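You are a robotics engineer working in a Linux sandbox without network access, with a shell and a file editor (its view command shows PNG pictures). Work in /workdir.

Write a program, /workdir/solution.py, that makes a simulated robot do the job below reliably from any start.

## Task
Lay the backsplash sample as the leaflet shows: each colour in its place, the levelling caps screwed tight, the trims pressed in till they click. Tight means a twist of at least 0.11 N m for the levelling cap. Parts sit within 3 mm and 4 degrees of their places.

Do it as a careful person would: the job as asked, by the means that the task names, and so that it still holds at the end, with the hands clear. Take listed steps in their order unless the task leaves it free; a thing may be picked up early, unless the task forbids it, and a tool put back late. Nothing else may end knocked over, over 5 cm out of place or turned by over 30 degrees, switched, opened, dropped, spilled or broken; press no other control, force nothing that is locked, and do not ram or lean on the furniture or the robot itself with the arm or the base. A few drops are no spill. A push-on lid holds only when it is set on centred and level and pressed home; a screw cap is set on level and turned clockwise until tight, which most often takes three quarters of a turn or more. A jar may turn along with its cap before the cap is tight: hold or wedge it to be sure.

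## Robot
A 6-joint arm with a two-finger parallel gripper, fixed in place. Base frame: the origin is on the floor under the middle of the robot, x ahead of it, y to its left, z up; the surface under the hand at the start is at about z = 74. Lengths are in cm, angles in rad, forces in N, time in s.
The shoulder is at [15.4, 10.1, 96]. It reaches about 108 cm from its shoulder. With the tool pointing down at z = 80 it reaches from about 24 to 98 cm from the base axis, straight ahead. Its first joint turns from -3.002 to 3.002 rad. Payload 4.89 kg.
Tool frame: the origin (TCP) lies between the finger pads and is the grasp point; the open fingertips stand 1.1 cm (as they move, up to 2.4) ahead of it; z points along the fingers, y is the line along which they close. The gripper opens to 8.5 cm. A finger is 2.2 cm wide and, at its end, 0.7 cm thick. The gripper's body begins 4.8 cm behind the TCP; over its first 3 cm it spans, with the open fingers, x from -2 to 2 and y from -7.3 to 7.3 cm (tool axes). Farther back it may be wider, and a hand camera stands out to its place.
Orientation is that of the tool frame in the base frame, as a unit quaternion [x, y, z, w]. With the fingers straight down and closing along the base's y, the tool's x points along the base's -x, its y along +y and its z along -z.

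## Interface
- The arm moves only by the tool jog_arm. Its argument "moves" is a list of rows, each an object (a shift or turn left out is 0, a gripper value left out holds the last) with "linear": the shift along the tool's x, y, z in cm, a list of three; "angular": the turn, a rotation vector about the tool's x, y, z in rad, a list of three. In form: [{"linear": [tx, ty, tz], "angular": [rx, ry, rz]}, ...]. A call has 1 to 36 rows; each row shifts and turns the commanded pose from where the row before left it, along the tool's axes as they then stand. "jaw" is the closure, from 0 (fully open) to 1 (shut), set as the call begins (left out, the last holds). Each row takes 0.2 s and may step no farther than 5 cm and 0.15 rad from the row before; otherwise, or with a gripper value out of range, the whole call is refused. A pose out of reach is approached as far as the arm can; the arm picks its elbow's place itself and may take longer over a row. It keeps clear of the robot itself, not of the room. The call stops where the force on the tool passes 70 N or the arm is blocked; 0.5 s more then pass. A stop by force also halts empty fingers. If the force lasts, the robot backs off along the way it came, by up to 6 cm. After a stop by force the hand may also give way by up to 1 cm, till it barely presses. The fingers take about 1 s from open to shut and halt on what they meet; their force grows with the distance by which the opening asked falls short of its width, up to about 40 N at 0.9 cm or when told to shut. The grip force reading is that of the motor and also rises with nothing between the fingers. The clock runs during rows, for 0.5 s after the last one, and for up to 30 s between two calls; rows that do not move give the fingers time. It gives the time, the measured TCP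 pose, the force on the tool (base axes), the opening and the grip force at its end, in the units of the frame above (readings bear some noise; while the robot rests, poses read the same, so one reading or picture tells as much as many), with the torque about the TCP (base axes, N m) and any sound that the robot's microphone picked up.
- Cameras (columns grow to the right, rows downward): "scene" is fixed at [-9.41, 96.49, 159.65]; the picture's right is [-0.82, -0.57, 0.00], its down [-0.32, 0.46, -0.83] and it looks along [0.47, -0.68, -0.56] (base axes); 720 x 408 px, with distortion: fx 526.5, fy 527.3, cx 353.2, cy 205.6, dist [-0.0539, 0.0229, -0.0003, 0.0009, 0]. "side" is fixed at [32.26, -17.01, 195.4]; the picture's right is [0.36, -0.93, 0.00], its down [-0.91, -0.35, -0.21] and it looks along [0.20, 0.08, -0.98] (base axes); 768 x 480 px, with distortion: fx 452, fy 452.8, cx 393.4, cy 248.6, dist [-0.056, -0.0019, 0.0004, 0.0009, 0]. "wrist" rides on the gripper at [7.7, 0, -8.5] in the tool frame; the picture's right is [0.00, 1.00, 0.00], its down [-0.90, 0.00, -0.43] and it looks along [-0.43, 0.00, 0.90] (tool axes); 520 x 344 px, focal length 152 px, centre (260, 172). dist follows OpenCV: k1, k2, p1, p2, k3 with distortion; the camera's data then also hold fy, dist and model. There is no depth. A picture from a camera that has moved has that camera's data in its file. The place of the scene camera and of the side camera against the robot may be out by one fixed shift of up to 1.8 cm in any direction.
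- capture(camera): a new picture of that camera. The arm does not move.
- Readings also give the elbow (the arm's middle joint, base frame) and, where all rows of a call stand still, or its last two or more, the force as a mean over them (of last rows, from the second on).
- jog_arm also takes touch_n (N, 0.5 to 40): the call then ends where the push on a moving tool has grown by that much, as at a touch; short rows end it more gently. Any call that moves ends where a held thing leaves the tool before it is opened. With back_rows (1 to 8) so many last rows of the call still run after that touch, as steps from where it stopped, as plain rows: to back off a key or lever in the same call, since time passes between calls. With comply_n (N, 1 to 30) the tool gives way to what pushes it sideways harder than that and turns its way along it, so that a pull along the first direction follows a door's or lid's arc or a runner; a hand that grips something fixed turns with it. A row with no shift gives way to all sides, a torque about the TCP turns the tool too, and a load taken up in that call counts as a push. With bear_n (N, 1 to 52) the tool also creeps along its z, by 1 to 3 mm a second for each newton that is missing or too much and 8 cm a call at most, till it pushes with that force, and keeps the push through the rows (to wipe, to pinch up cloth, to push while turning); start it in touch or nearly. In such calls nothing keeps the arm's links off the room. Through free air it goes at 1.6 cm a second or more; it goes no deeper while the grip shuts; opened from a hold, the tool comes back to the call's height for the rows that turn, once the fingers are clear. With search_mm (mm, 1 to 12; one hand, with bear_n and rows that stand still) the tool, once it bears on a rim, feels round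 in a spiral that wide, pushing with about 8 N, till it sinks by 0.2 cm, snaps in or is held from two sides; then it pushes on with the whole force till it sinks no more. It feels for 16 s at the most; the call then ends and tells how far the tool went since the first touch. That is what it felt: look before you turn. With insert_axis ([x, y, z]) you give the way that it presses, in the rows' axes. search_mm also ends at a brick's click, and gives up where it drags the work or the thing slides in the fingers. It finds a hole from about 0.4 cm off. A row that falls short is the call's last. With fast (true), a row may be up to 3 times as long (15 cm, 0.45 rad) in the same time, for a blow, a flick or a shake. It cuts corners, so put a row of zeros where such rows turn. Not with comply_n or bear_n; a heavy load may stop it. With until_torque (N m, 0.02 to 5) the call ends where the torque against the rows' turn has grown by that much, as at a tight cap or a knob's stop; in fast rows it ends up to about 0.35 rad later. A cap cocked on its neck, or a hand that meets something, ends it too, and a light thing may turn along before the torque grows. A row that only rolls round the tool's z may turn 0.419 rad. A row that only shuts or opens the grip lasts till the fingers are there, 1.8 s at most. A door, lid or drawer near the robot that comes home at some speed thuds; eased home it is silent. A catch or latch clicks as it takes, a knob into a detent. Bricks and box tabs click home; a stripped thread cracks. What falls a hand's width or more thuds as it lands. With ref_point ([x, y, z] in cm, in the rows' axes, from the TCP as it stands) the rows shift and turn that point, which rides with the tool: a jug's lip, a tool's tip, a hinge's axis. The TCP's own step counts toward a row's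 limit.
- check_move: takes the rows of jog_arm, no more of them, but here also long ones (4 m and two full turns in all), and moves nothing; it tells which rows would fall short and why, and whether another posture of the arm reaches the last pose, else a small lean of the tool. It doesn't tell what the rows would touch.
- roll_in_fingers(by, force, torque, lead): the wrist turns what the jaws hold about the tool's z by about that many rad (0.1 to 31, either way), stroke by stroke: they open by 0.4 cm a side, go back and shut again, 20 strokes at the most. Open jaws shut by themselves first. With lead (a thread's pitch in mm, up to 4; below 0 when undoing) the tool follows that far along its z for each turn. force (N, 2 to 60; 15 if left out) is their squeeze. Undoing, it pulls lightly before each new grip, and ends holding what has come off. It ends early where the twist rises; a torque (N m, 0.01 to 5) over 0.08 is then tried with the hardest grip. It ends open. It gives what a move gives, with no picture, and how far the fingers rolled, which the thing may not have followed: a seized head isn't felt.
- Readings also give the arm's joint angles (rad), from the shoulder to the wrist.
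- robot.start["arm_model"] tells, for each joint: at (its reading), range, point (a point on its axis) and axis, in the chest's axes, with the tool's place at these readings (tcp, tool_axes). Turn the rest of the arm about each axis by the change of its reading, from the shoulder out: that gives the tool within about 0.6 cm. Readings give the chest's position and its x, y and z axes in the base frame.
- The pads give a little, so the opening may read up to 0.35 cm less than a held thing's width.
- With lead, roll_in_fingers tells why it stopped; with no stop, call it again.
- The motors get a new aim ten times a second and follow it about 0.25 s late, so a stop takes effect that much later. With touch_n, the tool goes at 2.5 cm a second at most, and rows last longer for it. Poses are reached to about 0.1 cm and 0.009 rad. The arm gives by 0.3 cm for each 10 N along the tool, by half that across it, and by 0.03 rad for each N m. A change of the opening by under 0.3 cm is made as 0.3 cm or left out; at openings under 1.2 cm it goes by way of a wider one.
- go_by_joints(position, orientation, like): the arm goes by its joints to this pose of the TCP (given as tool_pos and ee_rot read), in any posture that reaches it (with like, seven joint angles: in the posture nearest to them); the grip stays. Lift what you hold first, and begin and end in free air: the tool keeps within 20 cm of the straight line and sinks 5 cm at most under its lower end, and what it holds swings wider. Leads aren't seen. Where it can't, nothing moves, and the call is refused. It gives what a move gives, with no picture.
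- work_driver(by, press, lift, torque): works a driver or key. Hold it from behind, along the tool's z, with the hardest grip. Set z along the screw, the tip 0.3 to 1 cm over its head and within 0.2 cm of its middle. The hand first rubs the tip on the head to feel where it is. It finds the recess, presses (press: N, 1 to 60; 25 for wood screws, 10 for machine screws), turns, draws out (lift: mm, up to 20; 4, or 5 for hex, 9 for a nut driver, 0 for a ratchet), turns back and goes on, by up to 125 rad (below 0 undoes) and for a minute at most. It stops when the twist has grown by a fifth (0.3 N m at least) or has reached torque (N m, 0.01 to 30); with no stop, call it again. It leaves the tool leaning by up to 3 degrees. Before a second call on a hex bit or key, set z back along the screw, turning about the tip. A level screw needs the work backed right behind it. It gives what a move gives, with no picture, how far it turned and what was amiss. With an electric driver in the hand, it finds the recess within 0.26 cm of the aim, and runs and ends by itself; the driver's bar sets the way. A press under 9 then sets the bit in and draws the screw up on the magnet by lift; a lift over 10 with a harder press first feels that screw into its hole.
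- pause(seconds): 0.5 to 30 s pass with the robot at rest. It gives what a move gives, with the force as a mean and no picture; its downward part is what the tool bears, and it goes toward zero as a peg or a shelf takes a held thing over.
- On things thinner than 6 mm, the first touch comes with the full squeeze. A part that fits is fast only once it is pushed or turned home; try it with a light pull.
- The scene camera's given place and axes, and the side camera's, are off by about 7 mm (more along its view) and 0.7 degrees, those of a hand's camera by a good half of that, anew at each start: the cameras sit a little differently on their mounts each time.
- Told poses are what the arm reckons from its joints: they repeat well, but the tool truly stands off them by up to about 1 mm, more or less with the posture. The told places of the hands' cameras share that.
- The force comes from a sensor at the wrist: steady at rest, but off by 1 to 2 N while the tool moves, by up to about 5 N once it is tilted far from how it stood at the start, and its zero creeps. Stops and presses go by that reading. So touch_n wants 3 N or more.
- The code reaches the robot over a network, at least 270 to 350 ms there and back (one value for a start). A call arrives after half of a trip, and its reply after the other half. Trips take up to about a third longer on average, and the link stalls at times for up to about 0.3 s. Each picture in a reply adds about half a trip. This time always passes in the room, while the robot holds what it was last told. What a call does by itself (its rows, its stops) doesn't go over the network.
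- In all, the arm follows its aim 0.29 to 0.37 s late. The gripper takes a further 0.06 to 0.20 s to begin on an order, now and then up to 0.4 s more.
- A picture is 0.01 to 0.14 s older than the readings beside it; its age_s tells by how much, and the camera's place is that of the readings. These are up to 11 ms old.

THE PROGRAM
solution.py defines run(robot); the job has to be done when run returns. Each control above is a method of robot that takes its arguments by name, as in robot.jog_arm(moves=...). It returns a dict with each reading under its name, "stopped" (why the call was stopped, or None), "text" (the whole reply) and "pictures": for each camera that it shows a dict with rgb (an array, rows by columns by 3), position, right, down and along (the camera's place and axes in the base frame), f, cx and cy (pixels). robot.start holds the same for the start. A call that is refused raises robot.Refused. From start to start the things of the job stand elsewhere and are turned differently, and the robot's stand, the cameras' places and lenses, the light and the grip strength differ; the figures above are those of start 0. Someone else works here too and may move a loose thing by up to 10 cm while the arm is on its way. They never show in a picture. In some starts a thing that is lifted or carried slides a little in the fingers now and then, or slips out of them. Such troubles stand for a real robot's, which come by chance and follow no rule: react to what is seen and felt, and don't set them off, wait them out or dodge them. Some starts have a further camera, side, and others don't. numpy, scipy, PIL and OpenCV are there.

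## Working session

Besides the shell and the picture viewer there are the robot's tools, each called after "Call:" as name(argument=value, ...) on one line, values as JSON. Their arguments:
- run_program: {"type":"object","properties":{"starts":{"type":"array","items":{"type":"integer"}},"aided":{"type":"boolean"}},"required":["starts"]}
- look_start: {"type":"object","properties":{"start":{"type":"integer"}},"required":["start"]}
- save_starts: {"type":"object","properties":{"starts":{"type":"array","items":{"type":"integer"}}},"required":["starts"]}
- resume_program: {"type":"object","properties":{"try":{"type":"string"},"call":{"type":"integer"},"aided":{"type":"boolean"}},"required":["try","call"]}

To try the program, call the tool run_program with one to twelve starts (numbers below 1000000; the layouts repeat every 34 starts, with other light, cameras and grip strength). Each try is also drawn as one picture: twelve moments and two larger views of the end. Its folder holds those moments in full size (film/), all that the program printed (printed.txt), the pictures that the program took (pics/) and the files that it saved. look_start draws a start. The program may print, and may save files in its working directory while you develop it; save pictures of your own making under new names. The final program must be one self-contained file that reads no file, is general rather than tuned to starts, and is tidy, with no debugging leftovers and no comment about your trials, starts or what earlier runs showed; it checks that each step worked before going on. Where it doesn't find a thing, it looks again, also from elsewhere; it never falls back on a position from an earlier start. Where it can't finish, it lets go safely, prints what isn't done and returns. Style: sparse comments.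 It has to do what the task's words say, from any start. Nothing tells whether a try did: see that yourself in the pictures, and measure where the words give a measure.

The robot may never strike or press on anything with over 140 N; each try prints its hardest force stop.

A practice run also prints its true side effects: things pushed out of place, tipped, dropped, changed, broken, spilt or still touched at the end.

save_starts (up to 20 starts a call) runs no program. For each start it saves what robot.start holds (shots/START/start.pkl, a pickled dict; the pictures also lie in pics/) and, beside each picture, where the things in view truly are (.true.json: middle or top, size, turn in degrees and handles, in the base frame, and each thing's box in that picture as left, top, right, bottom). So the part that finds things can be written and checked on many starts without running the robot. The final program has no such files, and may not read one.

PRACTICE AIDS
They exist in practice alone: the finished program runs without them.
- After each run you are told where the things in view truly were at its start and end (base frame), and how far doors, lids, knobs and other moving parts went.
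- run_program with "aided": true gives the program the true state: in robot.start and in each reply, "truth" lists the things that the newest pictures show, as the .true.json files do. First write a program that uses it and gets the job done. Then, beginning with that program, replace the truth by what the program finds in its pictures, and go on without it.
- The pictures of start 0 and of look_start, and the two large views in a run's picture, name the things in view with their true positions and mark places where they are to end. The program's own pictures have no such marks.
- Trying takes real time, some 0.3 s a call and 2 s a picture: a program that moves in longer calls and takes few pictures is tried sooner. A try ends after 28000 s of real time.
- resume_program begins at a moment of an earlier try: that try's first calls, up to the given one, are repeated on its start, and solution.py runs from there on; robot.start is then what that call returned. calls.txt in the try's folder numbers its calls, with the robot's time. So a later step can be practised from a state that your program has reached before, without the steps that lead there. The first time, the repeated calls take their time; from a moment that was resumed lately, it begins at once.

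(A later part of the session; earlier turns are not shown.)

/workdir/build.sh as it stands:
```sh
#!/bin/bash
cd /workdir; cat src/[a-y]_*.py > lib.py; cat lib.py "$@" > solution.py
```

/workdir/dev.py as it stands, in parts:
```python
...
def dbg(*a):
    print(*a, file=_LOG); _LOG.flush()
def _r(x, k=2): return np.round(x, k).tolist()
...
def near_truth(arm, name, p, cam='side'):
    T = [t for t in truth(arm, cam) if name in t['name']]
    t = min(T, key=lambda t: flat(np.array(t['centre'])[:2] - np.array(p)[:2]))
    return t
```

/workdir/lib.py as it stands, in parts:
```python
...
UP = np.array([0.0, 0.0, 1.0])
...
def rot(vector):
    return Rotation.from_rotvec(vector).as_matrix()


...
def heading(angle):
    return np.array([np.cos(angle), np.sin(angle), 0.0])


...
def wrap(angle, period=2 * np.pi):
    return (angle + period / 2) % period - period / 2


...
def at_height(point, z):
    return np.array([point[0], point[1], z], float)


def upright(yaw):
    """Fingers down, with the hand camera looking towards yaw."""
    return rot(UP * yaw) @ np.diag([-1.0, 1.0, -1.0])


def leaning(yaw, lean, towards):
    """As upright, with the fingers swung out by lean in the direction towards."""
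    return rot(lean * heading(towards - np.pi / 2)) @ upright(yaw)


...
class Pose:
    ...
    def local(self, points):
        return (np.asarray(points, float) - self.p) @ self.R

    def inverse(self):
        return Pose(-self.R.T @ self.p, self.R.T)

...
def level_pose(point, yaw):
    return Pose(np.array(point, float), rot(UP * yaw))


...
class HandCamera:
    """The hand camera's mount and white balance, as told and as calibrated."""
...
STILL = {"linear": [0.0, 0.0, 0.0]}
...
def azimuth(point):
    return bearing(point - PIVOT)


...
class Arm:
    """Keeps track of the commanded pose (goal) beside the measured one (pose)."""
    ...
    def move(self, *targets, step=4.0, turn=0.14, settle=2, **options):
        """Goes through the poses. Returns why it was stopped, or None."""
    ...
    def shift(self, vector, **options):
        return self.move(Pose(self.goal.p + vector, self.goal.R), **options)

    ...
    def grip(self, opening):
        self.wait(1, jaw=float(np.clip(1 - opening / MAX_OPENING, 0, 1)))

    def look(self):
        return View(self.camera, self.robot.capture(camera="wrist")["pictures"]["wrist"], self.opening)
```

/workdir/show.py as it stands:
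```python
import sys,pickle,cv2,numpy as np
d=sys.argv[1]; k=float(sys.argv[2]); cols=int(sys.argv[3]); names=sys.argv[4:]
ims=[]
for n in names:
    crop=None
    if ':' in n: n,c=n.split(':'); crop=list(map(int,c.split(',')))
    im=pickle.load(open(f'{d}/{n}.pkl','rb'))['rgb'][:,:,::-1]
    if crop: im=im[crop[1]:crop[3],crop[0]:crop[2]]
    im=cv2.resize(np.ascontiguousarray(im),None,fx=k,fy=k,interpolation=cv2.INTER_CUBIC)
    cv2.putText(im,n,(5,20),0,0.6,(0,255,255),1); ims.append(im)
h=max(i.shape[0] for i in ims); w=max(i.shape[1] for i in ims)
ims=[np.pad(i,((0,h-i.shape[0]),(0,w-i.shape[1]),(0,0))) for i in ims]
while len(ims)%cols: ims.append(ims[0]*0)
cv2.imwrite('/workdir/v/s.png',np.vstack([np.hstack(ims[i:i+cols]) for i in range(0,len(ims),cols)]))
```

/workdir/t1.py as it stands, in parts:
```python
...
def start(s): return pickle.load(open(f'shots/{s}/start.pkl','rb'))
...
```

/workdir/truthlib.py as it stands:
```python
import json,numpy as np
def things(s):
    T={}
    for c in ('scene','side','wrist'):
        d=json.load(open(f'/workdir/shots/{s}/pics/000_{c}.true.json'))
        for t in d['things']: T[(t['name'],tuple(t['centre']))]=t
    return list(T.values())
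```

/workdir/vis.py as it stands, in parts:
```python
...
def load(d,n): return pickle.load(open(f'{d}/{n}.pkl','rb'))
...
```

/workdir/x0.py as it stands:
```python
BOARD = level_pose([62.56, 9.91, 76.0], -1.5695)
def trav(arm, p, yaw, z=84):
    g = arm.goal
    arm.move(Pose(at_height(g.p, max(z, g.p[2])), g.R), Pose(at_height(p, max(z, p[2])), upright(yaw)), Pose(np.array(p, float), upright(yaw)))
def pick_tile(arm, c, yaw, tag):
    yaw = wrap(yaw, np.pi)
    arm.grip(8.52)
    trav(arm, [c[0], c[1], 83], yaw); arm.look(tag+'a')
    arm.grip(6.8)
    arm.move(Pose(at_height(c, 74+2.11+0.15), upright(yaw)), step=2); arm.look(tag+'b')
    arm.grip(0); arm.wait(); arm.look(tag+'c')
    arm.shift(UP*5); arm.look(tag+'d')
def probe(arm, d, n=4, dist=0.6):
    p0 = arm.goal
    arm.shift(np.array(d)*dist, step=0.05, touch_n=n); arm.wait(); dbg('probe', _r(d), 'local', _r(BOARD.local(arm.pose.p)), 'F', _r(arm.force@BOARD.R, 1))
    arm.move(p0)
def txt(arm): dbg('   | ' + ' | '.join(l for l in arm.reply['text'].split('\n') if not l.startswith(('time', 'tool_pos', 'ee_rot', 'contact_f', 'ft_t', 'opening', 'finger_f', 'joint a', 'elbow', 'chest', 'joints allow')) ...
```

```bash
cd /workdir
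cat > x6.py <<'E'
def topple(arm, t, a, F, yaw, share, fine=True):
    c = np.array(t['centre'], float); d = heading(yaw)
    A = at_height(c + 1.25*d, 74)
    def tool(phi, F):
        r = np.hypot(a, 1.4); ang = phi - np.arctan2(a, 1.4)
        R = leaning(yaw, share(phi), yaw+np.pi)
        P = A + (r-0.022*F)*np.sin(ang)*d + (r-0.022*F)*np.cos(ang)*UP
        return Pose(P - R@[1.08, 0, 2.39], R)
    arm.grip(0); p = tool(0, 0); trav(arm, p.p + UP*0.5, yaw)
    arm.shift(-UP*0.9, step=0.1, touch_n=3)
    arm.move(tool(0, F), step=0.1, settle=0)
    for ph in range(10, 91, 10):
        arm.move(*[tool(np.radians(ph-k), np.interp(ph-k, [60, 80], [F, 0])) for k in (7.5, 5, 2.5, 0)], settle=1); f = arm.force@rot(UP*yaw); q = (arm.pose([1.08, 0, 2.39]) - A)@rot(UP*yaw)
        t = near_truth(arm, 'short', c, 'wrist'); dbg(ph, 'P', _r(q[[0, 2]]), 'F', _r(f[[0, 2]], 1), 'tilt', t['tilt'], 'c', _r(((t['centre']-A)@rot(UP*yaw))[[0, 2]]), t['foot_top_z'])
        if t['tilt'] == 90 and ph > 20: break
    arm.shift(d*1+UP*0.5); arm.shift(UP*4); dbg('topple', a, near_truth(arm, 'short', c)); arm.move(Pose(arm.goal.p, upright(yaw)))
def run(robot):
    arm = Arm(robot); U, V = BOARD.R[:, 0], BOARD.R[:, 1]
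    for a, share in ((0.7, lambda p: min(max(p-0.15, 0), 0.85)), (0.5, lambda p: min(p, 0.95)), (0.5, lambda p: 0.0)):
        t = near_truth(arm, 'short', [69, -30.8])
        if abs(t['tilt']-90) > 45: break
        topple(arm, t, a, 18, wrap(np.radians(t['yaw']), np.pi) if t['yaw'] < 0 else np.radians(t['yaw'])-np.pi, share)
E
./build.sh dev.py x0.py x6.py && python3 -c "import solution" && rm -f log.txt
```

```text
(no output)
```

Call:
run_program(starts=[1], aided=true)

```text
start 1: the program ran to its end; ended at 77 s after 53 calls; force stops 0; side effects: none; picture: runs/013_start1/film.png
truly, at the start (base frame, cm): backsplash tile middle [54.5, 50.3, 74.5], turned 168.0 degrees; backsplash tile middle [66.0, 34.2, 74.5], turned 171.0 degrees; backsplash tile middle [88.5, 51.0, 74.5], turned -13.0 degrees; backsplash tile middle [41.9, -35.4, 74.5], turned -127.0 degrees; backsplash tile middle [72.9, 45.9, 74.5], turned 59.0 degrees; backsplash tile middle [47.1, 33.0, 74.5], turned 87.0 degrees; backsplash tile middle [59.0, 61.9, 74.5], turned 149.0 degrees; backsplash tile middle [42.0, -10.0, 74.5], turned 5.0 degrees; backsplash tile middle [73.7, -44.1, 74.5], turned 162.0 degrees; levelling cap middle [76.0, -16.4, 75.3], turned -15.0 degrees; levelling cap middle [52.3, -28.1, 75.3], turned 127.0 degrees; levelling cap middle [82.4, -7.8, 75.3], turned 141.0 degrees; levelling cap middle [53.7, -20.7, 75.3], turned 22.0 degrees; long trim middle [77.5, 11.1, 75.2], turned -90.0 degrees; short trim middle [69.0, -30.8, 74.7], turned 89.0 degrees; short trim middle [89.8, -26.4, 74.7], turned 35.0 degrees
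truly, at the end (base frame, cm): backsplash tile middle [54.5, 50.3, 74.5], turned 168.0 degrees; backsplash tile middle [66.0, 34.2, 74.5], turned 171.0 degrees; backsplash tile middle [88.5, 51.0, 74.5], turned -13.0 degrees; backsplash tile middle [41.9, -35.4, 74.5], turned -127.0 degrees; backsplash tile middle [72.9, 45.9, 74.5], turned 59.0 degrees; backsplash tile middle [47.1, 33.0, 74.5], turned 87.0 degrees; backsplash tile middle [59.0, 61.9, 74.5], turned 149.0 degrees; backsplash tile middle [42.0, -10.0, 74.5], turned 5.0 degrees; backsplash tile middle [73.7, -44.1, 74.5], turned 162.0 degrees; levelling cap middle [76.0, -16.4, 75.3], turned -15.0 degrees; levelling cap middle [52.3, -28.1, 75.3], turned 127.0 degrees; levelling cap middle [82.4, -7.8, 75.3], turned 141.0 degrees; levelling cap middle [53.7, -20.7, 75.3], turned 22.0 degrees; long trim middle [77.5, 11.1, 75.2], turned -90.0 degrees; short trim middle [69.1, -31.2, 74.7], turned 89.0 degrees; short trim middle [89.8, -26.4, 74.7], turned 35.0 degrees
```

```bash
cd /workdir; d=$(ls -d runs/* | tail -1); grep -v '^  c' $d/log.txt | sed "s/'size': [^]]*], //; s/'name': //" | cut -c1-320
```

```text
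10 P [-0.28, 1.5] F [-1.8, 8.2] tilt 75 c [-0.95, 1.0] [74.0, 76.0]
20 P [0.01, 1.4] F [-0.8, 4.9] tilt 81 c [-1.05, 0.9] [74.0, 75.8]
30 P [0.08, 1.2] F [-1.7, 0.2] tilt 90 c [-1.25, 0.7] [74.0, 75.4]
topple 0.7 {'short trim', 'centre': [69.0, -30.8, 74.7], 'yaw': 89.0, 'tilt': 90, 'foot_top_z': [74.0, 75.4]}
10 P [-0.19, 1.44] F [-1.7, 6.3] tilt 80 c [-1.05, 0.9] [74.0, 75.8]
20 P [0.08, 1.41] F [-1.3, 5.9] tilt 69 c [-0.85, 1.0] [73.9, 76.1]
30 P [0.34, 1.37] F [-0.3, 4.6] tilt 60 c [-0.75, 1.1] [73.9, 76.4]
40 P [0.5, 1.43] F [-2.6, 7.0] tilt 90 c [-1.05, 0.7] [74.0, 75.4]
topple 0.5 {'short trim', 'centre': [69.0, -31.0, 74.7], 'yaw': 89.0, 'tilt': 90, 'foot_top_z': [74.0, 75.4]}
10 P [-0.12, 1.44] F [-1.5, 8.0] tilt 77 c [-1.05, 0.9] [74.0, 75.9]
20 P [0.19, 1.42] F [0.5, 7.6] tilt 65 c [-0.85, 1.1] [73.9, 76.2]
30 P [0.41, 1.36] F [1.1, 5.1] tilt 57 c [-0.65, 1.2] [73.9, 76.4]
40 P [0.56, 1.26] F [0.8, 5.3] tilt 55 c [-0.65, 1.2] [73.9, 76.5]
50 P [0.71, 1.12] F [1.4, 4.8] tilt 51 c [-0.65, 1.2] [73.9, 76.6]
60 P [0.81, 0.86] F [-1.0, 0.0] tilt 90 c [-1.05, 0.7] [74.0, 75.4]
topple 0.5 {'short trim', 'centre': [69.1, -31.2, 74.7], 'yaw': 89.0, 'tilt': 90, 'foot_top_z': [74.0, 75.4]}
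```

```bash
cd /workdir
cat > x7.py <<'E'
def drag(arm, c, lean, off):
    c = at_height(c, 75); az = azimuth(c); R = leaning(az+off, lean, az)
    arm.grip(0); tool = Pose(c - R@[0, 0, 2.39] + UP*1.6, R)
    arm.shift(UP*4, settle=0); arm.move(Pose(tool.p+UP*4, R), tool)
    arm.shift(-UP*2, step=0.15, touch_n=3); z = arm.pose([0, 0, 2.39])[2]
    arm.shift(-UP*0.25); f0 = arm.force@rot(UP*az)
    arm.shift(-heading(az)*4, step=0.5, settle=0); f = arm.force@rot(UP*az); arm.shift(UP*3)
    t = near_truth(arm, 'tile', c); dbg('drag', lean, off, 'tip z', round(z, 2), _r(f0, 1), _r(f, 1), 'moved', _r((t['centre']-c)@rot(UP*az)), t['yaw'], arm.reply['joint angles'])
    return t['centre']
def run(robot):
    arm = Arm(robot); U, V = BOARD.R[:, 0], BOARD.R[:, 1]
    c = [88.5, 51.0]
    for lean, off in ((0.55, 1.57), (0.55, 2.3), (0.55, 0), (0.3, -1.57)):
        c = drag(arm, c, lean, off)
    arm.shift(UP*5)
    for c, y, slot in (([66, 34.2], 171, [-10.7, 0]), ([47.1, 33], 87, [-10.7, -6.4])):
        pick_tile(arm, c, np.radians(y), 't')
        trav(arm, BOARD([*slot, 2.26+1.2]), BOARD.yaw, 83); arm.shift(-UP*1.3, step=0.2, touch_n=4); arm.grip(5.5); arm.shift(UP*6)
    t = near_truth(arm, 'short', [69, -30.8]); yaw = wrap(np.radians(t['yaw']+90), np.pi)
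    arm.grip(4.5); g = at_height(np.array(t['centre']) - 6.5*heading(yaw), 74+2.36+0.25)
    trav(arm, g+UP*5, yaw); arm.look('a'); arm.move(Pose(g, upright(yaw))); arm.grip(0); arm.shift(UP*5); arm.look('b')
    held = Pose(g, upright(yaw)).inverse() @ level_pose(t['centre'], yaw)
    side = -1; phi = np.radians(70)
    def tool(phi, up):
        R = BOARD.R @ rot([0, side*phi, 0]) @ rot(UP*np.pi/2)
        return Pose(BOARD([side*11.5, -5.5, 1+1.25*np.sin(phi)+0.7*np.cos(phi)+up]), R) @ held.inverse()
    p = tool(0, 4); arm.move(Pose(at_height(arm.goal.p, 84), arm.goal.R), Pose(at_height(p.p, 84), p.R), p)
    arm.move(*[tool(phi*k/10, 4-0.25*k) for k in range(1, 11)]); dbg('rolled', _r(BOARD.local(arm.pose.p)), arm.stopped, arm.reply['joint angles'], _r(arm.force)); arm.look('c')
    arm.shift(-UP*2, step=0.1, touch_n=3); dbg('down', _r(arm.pose.p - tool(phi, 0).p), _r(arm.force)); arm.look('d'); robot.capture(camera='scene')
    arm.grip(4.3); dbg(_r(arm.force)); arm.look('e'); dbg(near_truth(arm, 'short', BOARD.p))
    arm.shift(-V*3.5, step=1); arm.shift(UP*6); arm.move(Pose(BOARD([side*11.5, -5.5, 9]), upright(BOARD.yaw+np.pi/2))); arm.look('f'); dbg(near_truth(arm, 'short', BOARD.p))
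E
./build.sh dev.py x0.py x7.py && python3 -c "import solution" && rm -f log.txt
```

```text
(no output)
```

Call:
run_program(starts=[1], aided=true)

```text
start 1: the program ran to its end; ended at 164 s after 85 calls; force stops 0; side effects: none; picture: runs/014_start1/film.png
truly, at the start (base frame, cm): backsplash tile middle [54.5, 50.3, 74.5], turned 168.0 degrees; backsplash tile middle [66.0, 34.2, 74.5], turned 171.0 degrees; backsplash tile middle [88.5, 51.0, 74.5], turned -13.0 degrees; backsplash tile middle [41.9, -35.4, 74.5], turned -127.0 degrees; backsplash tile middle [72.9, 45.9, 74.5], turned 59.0 degrees; backsplash tile middle [47.1, 33.0, 74.5], turned 87.0 degrees; backsplash tile middle [59.0, 61.9, 74.5], turned 149.0 degrees; backsplash tile middle [42.0, -10.0, 74.5], turned 5.0 degrees; backsplash tile middle [73.7, -44.1, 74.5], turned 162.0 degrees; levelling cap middle [76.0, -16.4, 75.3], turned -15.0 degrees; levelling cap middle [52.3, -28.1, 75.3], turned 127.0 degrees; levelling cap middle [82.4, -7.8, 75.3], turned 141.0 degrees; levelling cap middle [53.7, -20.7, 75.3], turned 22.0 degrees; long trim middle [77.5, 11.1, 75.2], turned -90.0 degrees; short trim middle [69.0, -30.8, 74.7], turned 89.0 degrees; short trim middle [89.8, -26.4, 74.7], turned 35.0 degrees
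truly, at the end (base frame, cm): backsplash tile middle [54.5, 50.3, 74.5], turned 168.0 degrees; backsplash tile middle [62.7, 20.7, 76.5], turned 90.0 degrees; backsplash tile middle [75.9, 42.6, 74.5], turned -33.0 degrees; backsplash tile middle [41.9, -35.4, 74.5], turned -127.0 degrees; backsplash tile middle [69.7, 46.9, 74.5], turned 57.0 degrees; backsplash tile middle [56.2, 20.6, 76.5], turned -89.0 degrees; backsplash tile middle [59.0, 61.9, 74.5], turned 149.0 degrees; backsplash tile middle [42.0, -10.0, 74.5], turned 5.0 degrees; backsplash tile middle [73.7, -44.1, 74.5], turned 162.0 degrees; levelling cap middle [76.0, -16.4, 75.3], turned -15.0 degrees; levelling cap middle [52.3, -28.1, 75.3], turned 127.0 degrees; levelling cap middle [82.4, -7.8, 75.3], turned 141.0 degrees; levelling cap middle [53.7, -20.7, 75.3], turned 22.0 degrees; long trim middle [77.5, 11.1, 75.2], turned -90.0 degrees; short trim middle [57.0, 22.0, 78.2], turned 90.0 degrees; short trim middle [89.8, -26.4, 74.7], turned 35.0 degrees
```

```bash
cd /workdir; d=$(ls -d runs/* | tail -1); grep -v '^  c' $d/log.txt | sed "s/'size': [^]]*], //; s/'name': //" | cut -c1-320; ls $d/pics | grep scene; python3 show.py $d 1 3 a b c d e f; python3 - <<E
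import cv2,glob,numpy as np
a=cv2.imread('v/s.png'); b=cv2.imread(sorted(glob.glob('$d/pics/*scene.png'))[-1]); b=cv2.resize(b[60:330,100:620],None,fx=2,fy=2); b=np.pad(b,((0,0),(0,a.shape[1]-b.shape[1]),(0,0))); cv2.imwrite('v/s.png',np.vstack([a,b]))
E
```

```text
drag 0.55 1.57 tip z 75.24 [-0.4, 1.8, 3.9] [1.5, 1.7, 4.8] moved [-3.86, 0.03, -0.5] -13.0 [0.384, 1.047, 0.0, 1.11, 2.698, 1.48, -1.712]
drag 0.55 2.3 tip z 75.55 [-0.7, 1.7, 6.3] [2.7, 1.6, 6.5] moved [-3.91, -0.05, -0.5] -14.0 [0.375, 0.963, 0.0, 1.281, 2.786, 1.478, -2.452]
drag 0.55 0 tip z 75.58 [-0.7, 2.2, 4.5] [3.2, 1.3, 5.4] moved [-3.68, -0.43, -0.5] -33.0 [0.365, 0.892, 0.0, 1.436, 2.873, 1.473, -0.162]
drag 0.3 -1.57 tip z 75.12 [-2.0, 1.3, 7.3] [2.5, 0.9, 5.0] moved [-3.69, -0.09, -0.5] -33.0 [0.365, 0.846, 0.0, 1.375, 2.517, 1.517, 1.395]
rolled [-13.31, -11.91, 4.58] None [0.59, 0.791, 0.0, 1.597, 1.403, 2.468, 1.089] [0.3, -1.5, 0.8]
down [-0.0, 0.04, -0.08] [0.9, -1.8, 1.9]
[0.6, -1.7, 1.9]
{'short trim', 'centre': [57.0, 22.0, 78.2], 'yaw': 90.0, 'tilt': 180, 'foot_top_z': [77.0, 79.5]}
{'short trim', 'centre': [57.0, 22.0, 78.2], 'yaw': 90.0, 'tilt': 180, 'foot_top_z': [77.0, 79.5]}
000_scene.json
000_scene.png
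096_scene.json
096_scene.png
```

View /workdir/v/s.png

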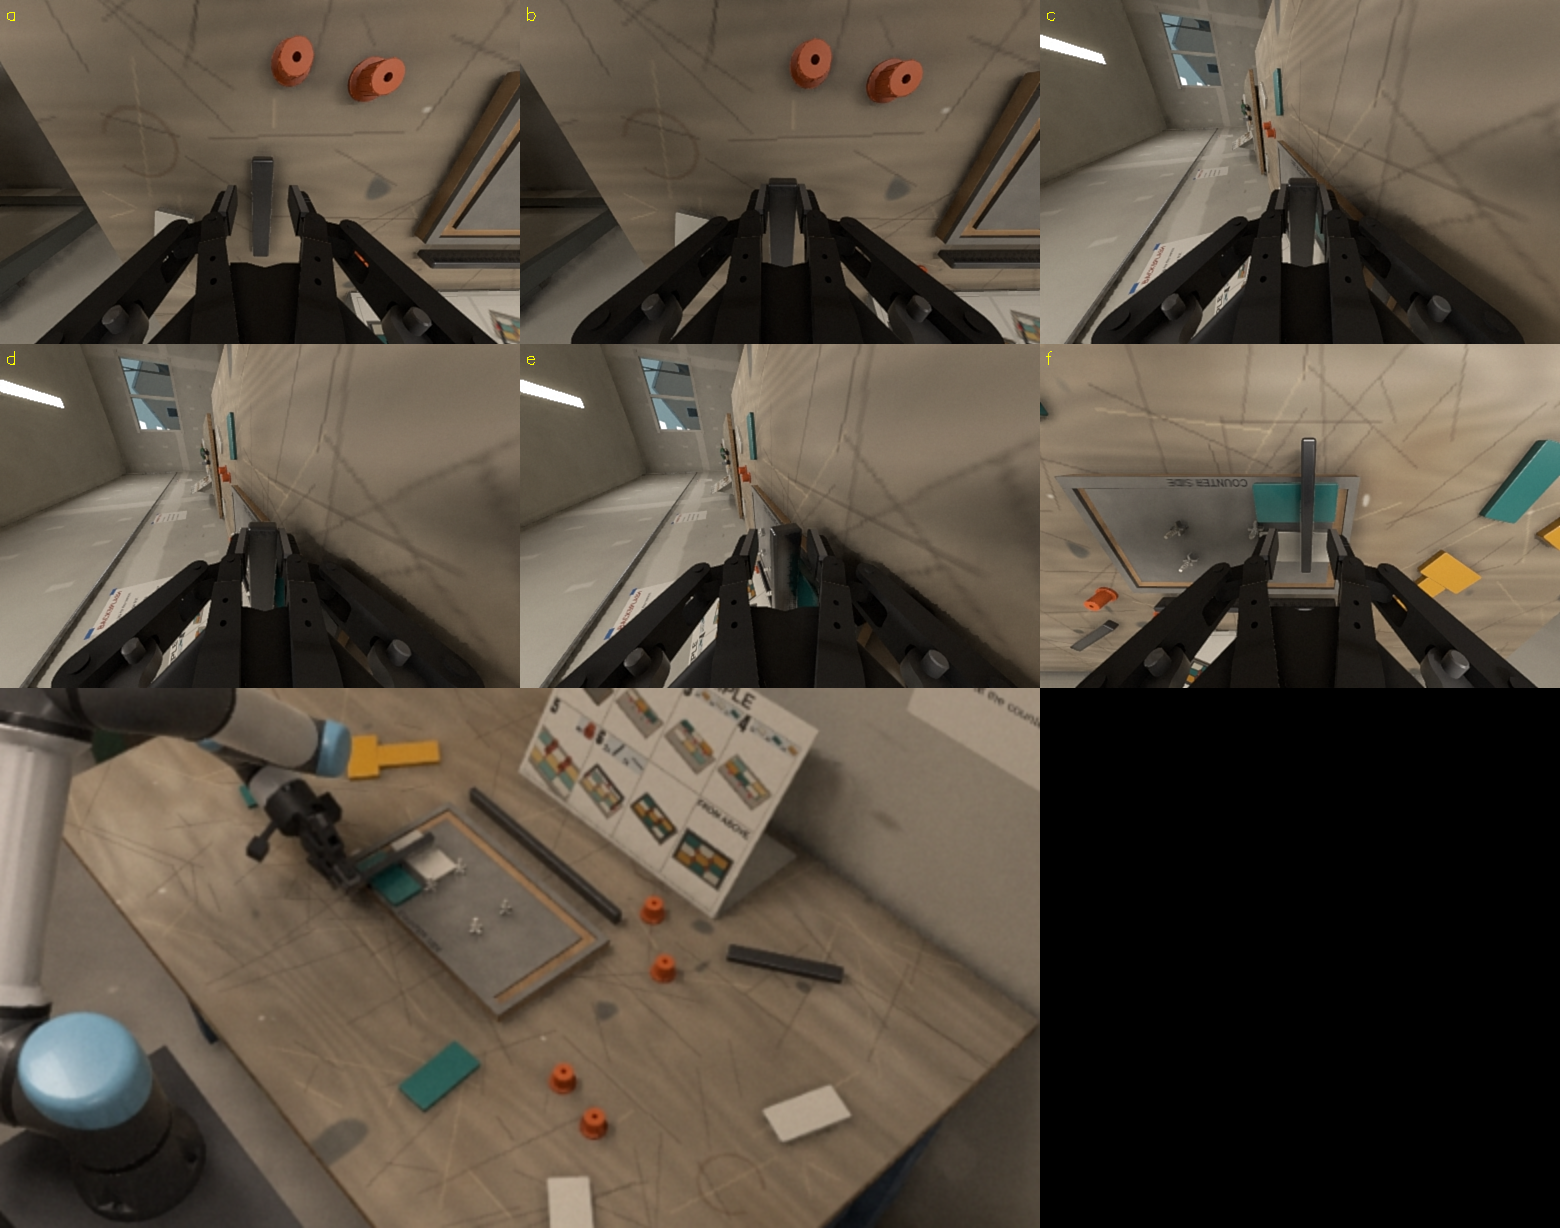

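```bash
cd /workdir
tail -4 runs/014_start1/calls.txt | cut -c1-200; cat > x8.py <<'E'
def run(robot):
    st = _pk.load(open('/workdir/shots/1/start.pkl', 'rb')) if 0 else None
    class R2:
        def __getattr__(s, k): return getattr(robot, k)
    HandCamera.__init__ = lambda s, start: s.__dict__.update(told_mount=Pose(np.array([7.7, 0, -8.5]), np.eye(3)), correction=np.zeros(6), gains=np.ones(3, np.float32))
    r = R2(); r.start = robot.jog_arm(moves=[STILL]); arm = Arm(r); U, V = BOARD.R[:, 0], BOARD.R[:, 1]
    B = level_pose([62.62, 9.95, 76], BOARD.yaw); yaw = BOARD.yaw+np.pi/2
    c = [57.0, 22.0]; h = 2.41+1.65
    arm.grip(3.5); trav(arm, [c[0], c[1], 77+h], yaw, 85); arm.grip(0); arm.shift(UP*3); arm.look('a')
    trav(arm, B([16.3, 0, h+1]), yaw, 85)
    for du, dv in ((0, 0), (0, 0.1), (0, -0.1), (0.1, 0), (-0.1, 0), (0.1, 0.1), (-0.1, -0.1), (0.1, -0.1), (-0.1, 0.1)):
        arm.move(Pose(B([16.3+du, dv, h+0.25]), upright(yaw))); t0 = arm.torque
        arm.shift(-UP*0.8, step=0.1, touch_n=4); z = B.local(arm.pose.p)[2]-h; dbg('try', du, dv, _r(B.local(arm.pose.p)), round(z, 2), _r((arm.torque-t0)@B.R))
        if z < -0.3: break
        arm.shift(UP*0.3, settle=0)
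    arm.look('b')
    for k in range(8):
        arm.shift(-UP*0.25, step=0.1); dbg('press', _r(B.local(arm.pose.p)-[0, 0, h]), _r(arm.force@B.R, 1), arm.reply.get('heard'))
        if arm.force[2] > 42 or arm.reply.get('heard'): break
    arm.grip(2.5); arm.shift(UP*5); dbg(near_truth(arm, 'short', B.p)); arm.look('e')
E
./build.sh dev.py x0.py x8.py && python3 -c "import solution" && rm -f log.txt
```

```text
82 159.6 s jog_arm
83 162.8 s jog_arm
84 163.2 s capture
85 163.6 s capture
```

Call:
resume_program(try="014_start1", call=83, aided=true)

```text
start 1: the program ran to its end; ended at 200 s after 22 calls; force stops 0; side effects: none; picture: runs/015_start1/film.png
truly, at the start (base frame, cm): backsplash tile middle [54.5, 50.3, 74.5], turned 168.0 degrees; backsplash tile middle [66.0, 34.2, 74.5], turned 171.0 degrees; backsplash tile middle [88.5, 51.0, 74.5], turned -13.0 degrees; backsplash tile middle [41.9, -35.4, 74.5], turned -127.0 degrees; backsplash tile middle [72.9, 45.9, 74.5], turned 59.0 degrees; backsplash tile middle [47.1, 33.0, 74.5], turned 87.0 degrees; backsplash tile middle [59.0, 61.9, 74.5], turned 149.0 degrees; backsplash tile middle [42.0, -10.0, 74.5], turned 5.0 degrees; backsplash tile middle [73.7, -44.1, 74.5], turned 162.0 degrees; levelling cap middle [76.0, -16.4, 75.3], turned -15.0 degrees; levelling cap middle [52.3, -28.1, 75.3], turned 127.0 degrees; levelling cap middle [82.4, -7.8, 75.3], turned 141.0 degrees; levelling cap middle [53.7, -20.7, 75.3], turned 22.0 degrees; long trim middle [77.5, 11.1, 75.2], turned -90.0 degrees; short trim middle [69.0, -30.8, 74.7], turned 89.0 degrees; short trim middle [89.8, -26.4, 74.7], turned 35.0 degrees
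truly, at the end (base frame, cm): backsplash tile middle [54.5, 50.3, 74.5], turned 168.0 degrees; backsplash tile middle [62.7, 20.7, 76.5], turned 90.0 degrees; backsplash tile middle [75.9, 42.6, 74.5], turned -33.0 degrees; backsplash tile middle [41.9, -35.4, 74.5], turned -127.0 degrees; backsplash tile middle [69.7, 46.9, 74.5], turned 57.0 degrees; backsplash tile middle [56.2, 20.6, 76.5], turned -89.0 degrees; backsplash tile middle [59.0, 61.9, 74.5], turned 149.0 degrees; backsplash tile middle [42.0, -10.0, 74.5], turned 5.0 degrees; backsplash tile middle [73.7, -44.1, 74.5], turned 162.0 degrees; levelling cap middle [76.0, -16.4, 75.3], turned -15.0 degrees; levelling cap middle [52.3, -28.1, 75.3], turned 127.0 degrees; levelling cap middle [82.4, -7.8, 75.3], turned 141.0 degrees; levelling cap middle [53.7, -20.7, 75.3], turned 22.0 degrees; long trim middle [77.5, 11.1, 75.2], turned -90.0 degrees; short trim middle [62.8, -6.4, 76.8], turned 90.0 degrees; short trim middle [89.8, -26.4, 74.7], turned 35.0 degrees
```

```bash
cd /workdir; d=$(ls -d runs/* | tail -1); grep -v '^  c' $d/log.txt | sed "s/'size': [^]]*], //; s/'name': //" | cut -c1-320
```

```text
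try 0 0 [16.27, 0.03, 3.59] -0.47 [0.03, -0.04, 0.0]
press [16.29, 0.06, -0.49] [-1.3, -1.4, 8.3] None
press [16.28, 0.06, -0.51] [-0.8, -1.1, 9.7] None
press [16.28, 0.06, -0.52] [-0.9, -3.4, 12.7] None
press [16.28, 0.07, -0.54] [-2.3, -5.8, 23.7] None
press [16.28, 0.07, -0.55] [-2.2, -6.2, 25.7] None
press [16.28, 0.08, -0.56] [-3.4, -7.7, 32.3] None
press [16.27, 0.1, -0.59] [-3.9, -8.3, 38.9] None
press [16.28, 0.13, -0.69] [-3.8, -8.9, 40.4] None
{'short trim', 'centre': [62.8, -6.4, 76.8], 'yaw': 90.0, 'tilt': 180, 'foot_top_z': [75.5, 78.0]}
```

```bash
cd /workdir && grep -c heard runs/015_start1/log.txt; grep heard runs/01*/log.txt | cut -c1-200; tail -16 runs/015_start1/log.txt | grep '^  c' | cut -c1-170; python3 - <<'E'
from truthlib import *
print([(s,[(t['tilt']) for t in things(s) if t['name']=='short trim']) for s in range(34)])
E
python3 show.py runs/014_start1 5 3 a:225,140,300,270 b:225,160,300,290 f:230,85,305,215; cp v/s.png v/a.png; python3 show.py runs/003_start1 5 3 a9:225,160,300,290 a10:225,140,300,270 a8:90,90,165,220; python3 - <<'E'
import cv2,numpy as np
im=np.hstack([cv2.imread('v/a.png'),cv2.imread('v/s.png')]); cv2.imwrite('v/s.png',cv2.resize((255*(im/255.)**0.6).astype(np.uint8),None,fx=0.8,fy=0.8))
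E
```

```text
0
runs/011_start1/log.txt:  c74 t135 insert<_run_code p [71.0, 10.15, 79.42] y-1.499 F [-9.7, 10.0, 25.4] T [0.08, 0.28, -1.02] op 1.47/42  {'heard': 'snap'}
runs/011_start1/log.txt:   | mean force: [-9.88, 10.22, 25.23] | heard: snap
runs/012_start1/log.txt:  c85 t160 _run_code<_run_module_as_main p [71.4, 9.95, 79.56] y-1.571 F [-7.5, 0.1, 27.9] T [0.16, 0.18, -0.06] op 1.41/42  {'heard': 'snap'}
  c12 t186 _run_code<_run_module_as_main p [62.7, -6.33, 79.54] y-0.000 F [-3.4, 0.9, 12.7] T [-0.05, -0.39, 0.02] op 1.41/41  
  c13 t188 _run_code<_run_module_as_main p [62.71, -6.33, 79.52] y0.000 F [-5.8, 2.3, 23.7] T [0.01, 0.22, 0.0] op 1.41/42  
  c14 t189 _run_code<_run_module_as_main p [62.71, -6.33, 79.51] y0.000 F [-6.2, 2.2, 25.7] T [-0.04, -0.12, 0.03] op 1.41/41  
  c15 t191 _run_code<_run_module_as_main p [62.72, -6.33, 79.5] y-0.000 F [-7.7, 3.4, 32.3] T [-0.08, 0.13, 0.01] op 1.41/42  
  c16 t193 _run_code<_run_module_as_main p [62.74, -6.32, 79.47] y0.000 F [-8.3, 3.9, 38.9] T [-0.06, 0.24, 0.02] op 1.41/42  
  c17 t195 _run_code<_run_module_as_main p [62.77, -6.33, 79.37] y0.000 F [-8.9, 3.8, 40.4] T [-0.04, 0.16, 0.01] op 1.41/42  
  c18 t198 grip<_run_code p [62.8, -6.38, 79.37] y-0.000 F [-0.3, 0.5, -0.4] T [-0.08, -0.04, 0.01] op 2.52/0  
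  c19 t200 _run_code<_run_module_as_main p [62.67, -6.28, 82.63] y0.000 F [-0.3, 0.8, -0.6] T [-0.13, -0.04, -0.02] op 2.52/0  
  c21 PIC e run<<module>
[(0, [0, 0]), (1, [90, 90]), (2, [0, 90]), (3, [0, 0]), (4, [90, 90]), (5, [0, 90]), (6, [90, 90]), (7, [90, 90]), (8, [0, 0]), (9, [0, 90]), (10, [0, 90]), (11, [90, 90]), (12, [90, 0]), (13, [90, 90]), (14, [0, 0]), (15, [90, 90]), (16, [0, 90]), (17, [0, 90]), (18, [90, 90]), (19, [90, 90]), (20, [90, 90]), (21, [0, 0]), (22, [0, 90]), (23, [90, 0]), (24, [90, 90]), (25, [0, 0]), (26, [0, 90]), (27, [90, 90]), (28, [0, 90]), (29, [90, 90]), (30, [0, 90]), (31, [90, 90]), (32, [90, 90]), (33, [0, 90])]
```

View /workdir/v/s.png

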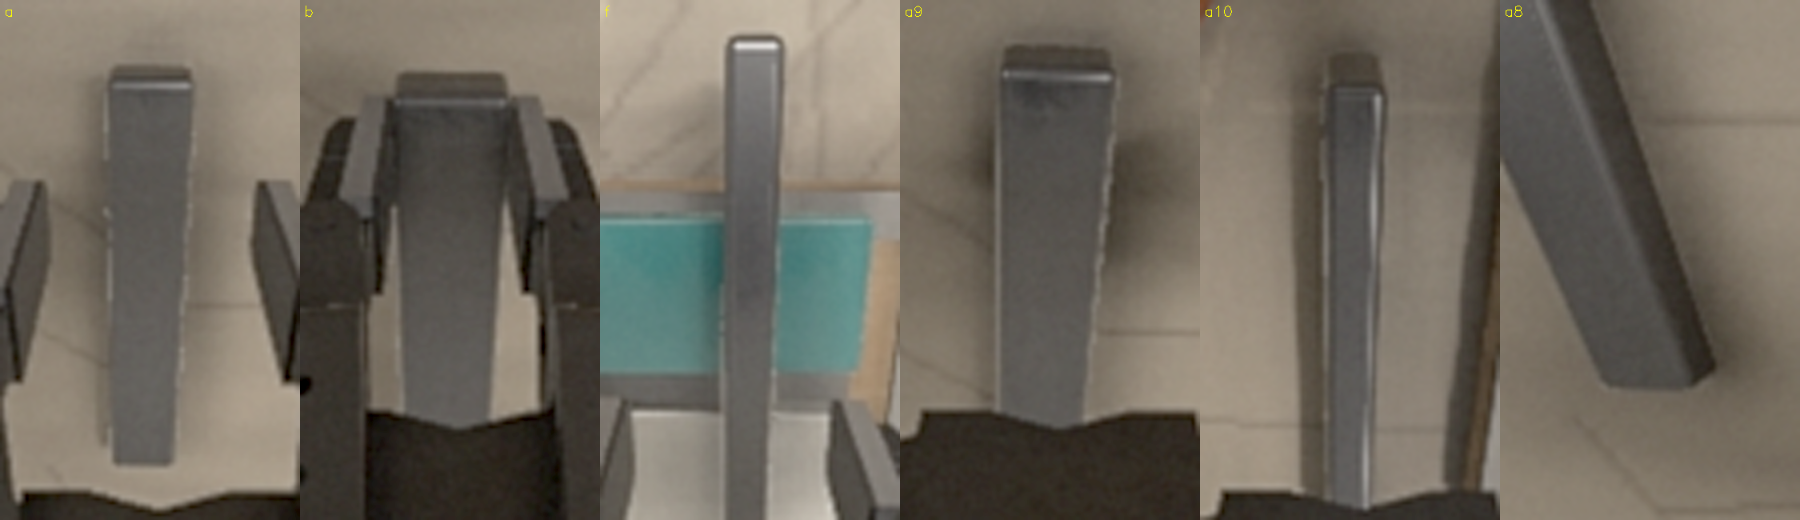

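```bash
cd /workdir && cat >> x0.py <<'E'
def resumed(robot):
    class R2:
        def __getattr__(s, k): return getattr(robot, k)
    HandCamera.__init__ = lambda s, start: s.__dict__.update(told_mount=Pose(np.array([7.7, 0, -8.5]), np.eye(3)), correction=np.zeros(6), gains=np.ones(3, np.float32))
    r = R2(); r.start = robot.jog_arm(moves=[STILL]); return Arm(r)
B = level_pose([62.62, 9.95, 76], BOARD.yaw)
def put_short(arm, c, z0, side=1):
    yaw = BOARD.yaw+np.pi/2; h = 2.41+1.65
    arm.grip(3.5); trav(arm, [c[0], c[1], z0+h], yaw, 85); arm.grip(0); arm.shift(UP*3)
    trav(arm, B([side*16.3, 0, h+1]), yaw, 85)
    for du, dv in ((0, 0), (0, 0.1), (0, -0.1), (0.1, 0), (-0.1, 0), (0.1, 0.1), (-0.1, -0.1), (0.1, -0.1), (-0.1, 0.1)):
        arm.move(Pose(B([side*16.3+du, dv, h+0.25]), upright(yaw))); t0 = arm.torque
        arm.shift(-UP*0.8, step=0.1, touch_n=4); z = B.local(arm.pose.p)[2]-h; dbg('try', du, dv, _r(B.local(arm.pose.p)), round(z, 2))
        if z < -0.3: break
        arm.shift(UP*0.3, settle=0)
    arm.grip(2.5); arm.shift(UP*1.6); dbg(near_truth(arm, 'short', B.p)); arm.grip(0)
    arm.shift(-UP*1.2, step=0.1, touch_n=3); dbg('top', _r(B.local(arm.pose.p)[2]-2.39))
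    for k in range(10):
        arm.shift(-UP*0.3, step=0.1); dbg('press', _r(B.local(arm.pose.p)-[0, 0, 2.39]), _r(arm.force@B.R, 1), arm.reply.get('heard'))
        if arm.force[2] > 55 or arm.reply.get('heard') or arm.stopped: break
    arm.move(Pose(B([side*16.3, 0, 2.39+2.4]), upright(yaw))); arm.shift(-UP*1.2, step=0.1, touch_n=3); dbg('top', _r(B.local(arm.pose.p)[2]-2.39)); arm.shift(UP*0.5)
    arm.grip(3); arm.move(Pose(B([side*16.3, 0, h-0.45]), upright(yaw))); arm.grip(0)
    arm.shift(UP*0.8, step=0.1, touch_n=6); dbg('pull', arm.stopped, _r(arm.force), arm.reply.get('heard')); dbg(near_truth(arm, 'short', B.p))
def roll(arm, t, yaw):
    V = B.R[:, 1]
    arm.grip(4.5); g = at_height(np.array(t['centre']) - 6.5*heading(yaw), 74+2.36+0.25)
    trav(arm, g+UP*5, yaw); arm.move(Pose(g, upright(yaw))); arm.grip(0); arm.shift(UP*5)
    held = Pose(g, upright(yaw)).inverse() @ level_pose(t['centre'], yaw)
    side = -1; phi = np.radians(70)
    def tool(phi, up):
        R = BOARD.R @ rot([0, side*phi, 0]) @ rot(UP*np.pi/2)
        return Pose(BOARD([side*11.5, -5.5, 1+1.25*np.sin(phi)+0.7*np.cos(phi)+up]), R) @ held.inverse()
    p = tool(0, 4); arm.move(Pose(at_height(arm.goal.p, 84), arm.goal.R), Pose(at_height(p.p, 84), p.R), p)
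    arm.move(*[tool(phi*k/10, 4-0.25*k) for k in range(1, 11)])
    arm.shift(-UP*2, step=0.1, touch_n=3); arm.grip(4.3)
    arm.shift(-V*3.5, step=1); arm.shift(UP*6); arm.move(Pose(BOARD([side*11.5, -5.5, 9]), upright(BOARD.yaw+np.pi/2))); t = near_truth(arm, 'short', BOARD.p); dbg(t); return t
E
cat > x8.py <<'E'
def run(robot):
    arm = resumed(robot)
    put_short(arm, [57.0, 22.0], 77)
    arm.shift(UP*5); trav(arm, [45, -10+25, 74+2.41+1.65+0.1], 0.0, 86); arm.grip(4); arm.shift(UP*6)
    t = near_truth(arm, 'short', [89.8, -26.4]); dbg(t)
    t = roll(arm, t, wrap(np.radians(t['yaw']+90), np.pi))
    put_short(arm, t['centre'], 77)
E
./build.sh dev.py x0.py x8.py && python3 -c "import solution" && rm -f log.txt
```

```text
(no output)
```

Call:
resume_program(try="014_start1", call=83, aided=true)

```text
start 1: the program crashed; ended at 226 s after 34 calls; force stops 0; side effects: none; picture: runs/016_start1/film.png
truly, at the start (base frame, cm): backsplash tile middle [54.5, 50.3, 74.5], turned 168.0 degrees; backsplash tile middle [66.0, 34.2, 74.5], turned 171.0 degrees; backsplash tile middle [88.5, 51.0, 74.5], turned -13.0 degrees; backsplash tile middle [41.9, -35.4, 74.5], turned -127.0 degrees; backsplash tile middle [72.9, 45.9, 74.5], turned 59.0 degrees; backsplash tile middle [47.1, 33.0, 74.5], turned 87.0 degrees; backsplash tile middle [59.0, 61.9, 74.5], turned 149.0 degrees; backsplash tile middle [42.0, -10.0, 74.5], turned 5.0 degrees; backsplash tile middle [73.7, -44.1, 74.5], turned 162.0 degrees; levelling cap middle [76.0, -16.4, 75.3], turned -15.0 degrees; levelling cap middle [52.3, -28.1, 75.3], turned 127.0 degrees; levelling cap middle [82.4, -7.8, 75.3], turned 141.0 degrees; levelling cap middle [53.7,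 -20.7, 75.3], turned 22.0 degrees; long trim middle [77.5, 11.1, 75.2], turned -90.0 degrees; short trim middle [69.0, -30.8, 74.7], turned 89.0 degrees; short trim middle [89.8, -26.4, 74.7], turned 35.0 degrees
truly, at the end (base frame, cm): 
Traceback (most recent call last):
  File "solution.py", line 505, in run
    t = near_truth(arm, 'short', [89.8, -26.4]); dbg(t)
  File "solution.py", line 446, in near_truth
    t = min(T, key=lambda t: flat(np.array(t['centre'])[:2] - np.array(p)[:2]))
ValueError: min() iterable argument is empty
```

```bash
cd /workdir; d=$(ls -d runs/* | tail -1); grep -v '^  c' $d/log.txt | sed "s/'size': [^]]*], //; s/'name': //" | cut -c1-320
```

```text
try 0 0 [16.27, 0.05, 3.61] -0.45
{'short trim', 'centre': [62.7, -6.3, 76.8], 'yaw': 90.0, 'tilt': 180, 'foot_top_z': [75.5, 78.0]}
top 2.02
press [16.27, 0.04, 2.01] [-0.6, -1.6, 7.5] None
press [16.27, 0.04, 2.01] [-1.1, -3.2, 14.9] None
press [16.27, 0.04, 2.0] [-1.7, -5.0, 22.1] None
press [16.27, 0.05, 2.0] [-2.5, -6.7, 29.3] None
press [16.27, 0.05, 2.0] [-3.1, -8.3, 36.6] None
press [16.27, 0.05, 2.0] [-3.6, -10.1, 44.0] None
press [16.27, 0.06, 1.99] [-4.4, -11.3, 50.9] None
press [16.27, 0.06, 1.99] [-4.6, -13.2, 58.1] None
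top 2.01
pull None [-0.1, -0.1, -1.0] None
{'short trim', 'centre': [62.7, -6.3, 77.5], 'yaw': 90.0, 'tilt': 179, 'foot_top_z': [76.2, 78.8]}
```

```bash
cd /workdir && grep -n -B3 -A1 "PIC a " runs/014_start1/log.txt | cut -c1-120; cat > x8.py <<'E'
def run(robot):
    arm = resumed(robot)
    t = dict(centre=[69.0, -30.8, 74.7], yaw=89)
    t = roll(arm, t, np.radians(t['yaw']+90))
    put_short(arm, t['centre'], 77)
E
./build.sh dev.py x0.py x8.py && python3 -c "import solution" && rm -f log.txt
```

```text
64-  c63 t127 _run_code<_run_module_as_main p [56.19, 20.6, 84.36] y-1.565 F [-0.3, 0.7, -0.4] T [-0.11, -0.04, -0.01] o
65-  c65 t129 grip<_run_code p [56.19, 20.6, 84.35] y-1.565 F [0.1, 0.7, -0.3] T [-0.11, 0.01, -0.01] op 4.53/0  
66-  c66 t133 trav<_run_code p [62.73, -30.7, 81.61] y-0.010 F [0.2, 0.5, 0.4] T [-0.09, 0.03, 0.01] op 4.53/0  
67:  c67 PIC a run<<module>
68-  c68 t135 _run_code<_run_module_as_main p [62.57, -30.66, 76.6] y-0.010 F [-0.4, 0.4, 0.1] T [-0.06, -0.06, 0.01] op
```

Call:
resume_program(try="014_start1", call=65, aided=true)

```text
start 1: the program ran to its end; ended at 205 s after 37 calls; force stops 0; side effects: tiles end0 is still touched; picture: runs/017_start1/film.png
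truly, at the start (base frame, cm): backsplash tile middle [54.5, 50.3, 74.5], turned 168.0 degrees; backsplash tile middle [66.0, 34.2, 74.5], turned 171.0 degrees; backsplash tile middle [88.5, 51.0, 74.5], turned -13.0 degrees; backsplash tile middle [41.9, -35.4, 74.5], turned -127.0 degrees; backsplash tile middle [72.9, 45.9, 74.5], turned 59.0 degrees; backsplash tile middle [47.1, 33.0, 74.5], turned 87.0 degrees; backsplash tile middle [59.0, 61.9, 74.5], turned 149.0 degrees; backsplash tile middle [42.0, -10.0, 74.5], turned 5.0 degrees; backsplash tile middle [73.7, -44.1, 74.5], turned 162.0 degrees; levelling cap middle [76.0, -16.4, 75.3], turned -15.0 degrees; levelling cap middle [52.3, -28.1, 75.3], turned 127.0 degrees; levelling cap middle [82.4, -7.8, 75.3], turned 141.0 degrees; levelling cap middle [53.7, -20.7, 75.3], turned 22.0 degrees; long trim middle [77.5, 11.1, 75.2], turned -90.0 degrees; short trim middle [69.0, -30.8, 74.7], turned 89.0 degrees; short trim middle [89.8, -26.4, 74.7], turned 35.0 degrees
truly, at the end (base frame, cm): backsplash tile middle [54.5, 50.3, 74.5], turned 168.0 degrees; backsplash tile middle [62.7, 20.7, 76.5], turned 90.0 degrees; backsplash tile middle [75.9, 42.6, 74.5], turned -33.0 degrees; backsplash tile middle [41.9, -35.4, 74.5], turned -127.0 degrees; backsplash tile middle [69.7, 46.9, 74.5], turned 57.0 degrees; backsplash tile middle [56.2, 20.6, 76.5], turned -89.0 degrees; backsplash tile middle [59.0, 61.9, 74.5], turned 149.0 degrees; backsplash tile middle [42.0, -10.0, 74.5], turned 5.0 degrees; backsplash tile middle [73.7, -44.1, 74.5], turned 162.0 degrees; levelling cap middle [76.0, -16.4, 75.3], turned -15.0 degrees; levelling cap middle [52.3, -28.1, 75.3], turned 127.0 degrees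; levelling cap middle [82.4, -7.8, 75.3], turned 141.0 degrees; levelling cap middle [53.7, -20.7, 75.3], turned 22.0 degrees; long trim middle [77.5, 11.1, 75.2], turned -90.0 degrees; short trim middle [62.6, -6.3, 76.9], turned 90.0 degrees; short trim middle [89.8, -26.4, 74.7], turned 35.0 degrees
```

```bash
cd /workdir; d=$(ls -d runs/* | tail -1); grep -v '^  c' $d/log.txt | sed "s/'size': [^]]*], //; s/'name': //" | cut -c1-320
```

```text
{'short trim', 'centre': [57.1, 22.0, 78.2], 'yaw': 90.0, 'tilt': 0, 'foot_top_z': [77.0, 79.5]}
try 0 0 [16.26, 0.03, 3.69] -0.37
{'short trim', 'centre': [62.6, -6.3, 76.9], 'yaw': 90.0, 'tilt': 0, 'foot_top_z': [75.6, 78.1]}
top 2.15
press [16.25, 0.02, 2.13] [-0.5, -1.2, 7.7] None
press [16.27, 0.04, 2.12] [-0.8, -2.8, 14.7] None
press [16.25, -0.01, 2.0] [-1.8, -4.4, 19.4] snap
top 2.02
pull stopped in row 5: the force on the tool changed by as much as was asked; the commanded pose now lies on the row's line, as far along as the tool got [-0.5, 0.6, 4.3] pop
{'short trim', 'centre': [62.6, -6.3, 76.9], 'yaw': 90.0, 'tilt': 0, 'foot_top_z': [75.6, 78.1]}
```

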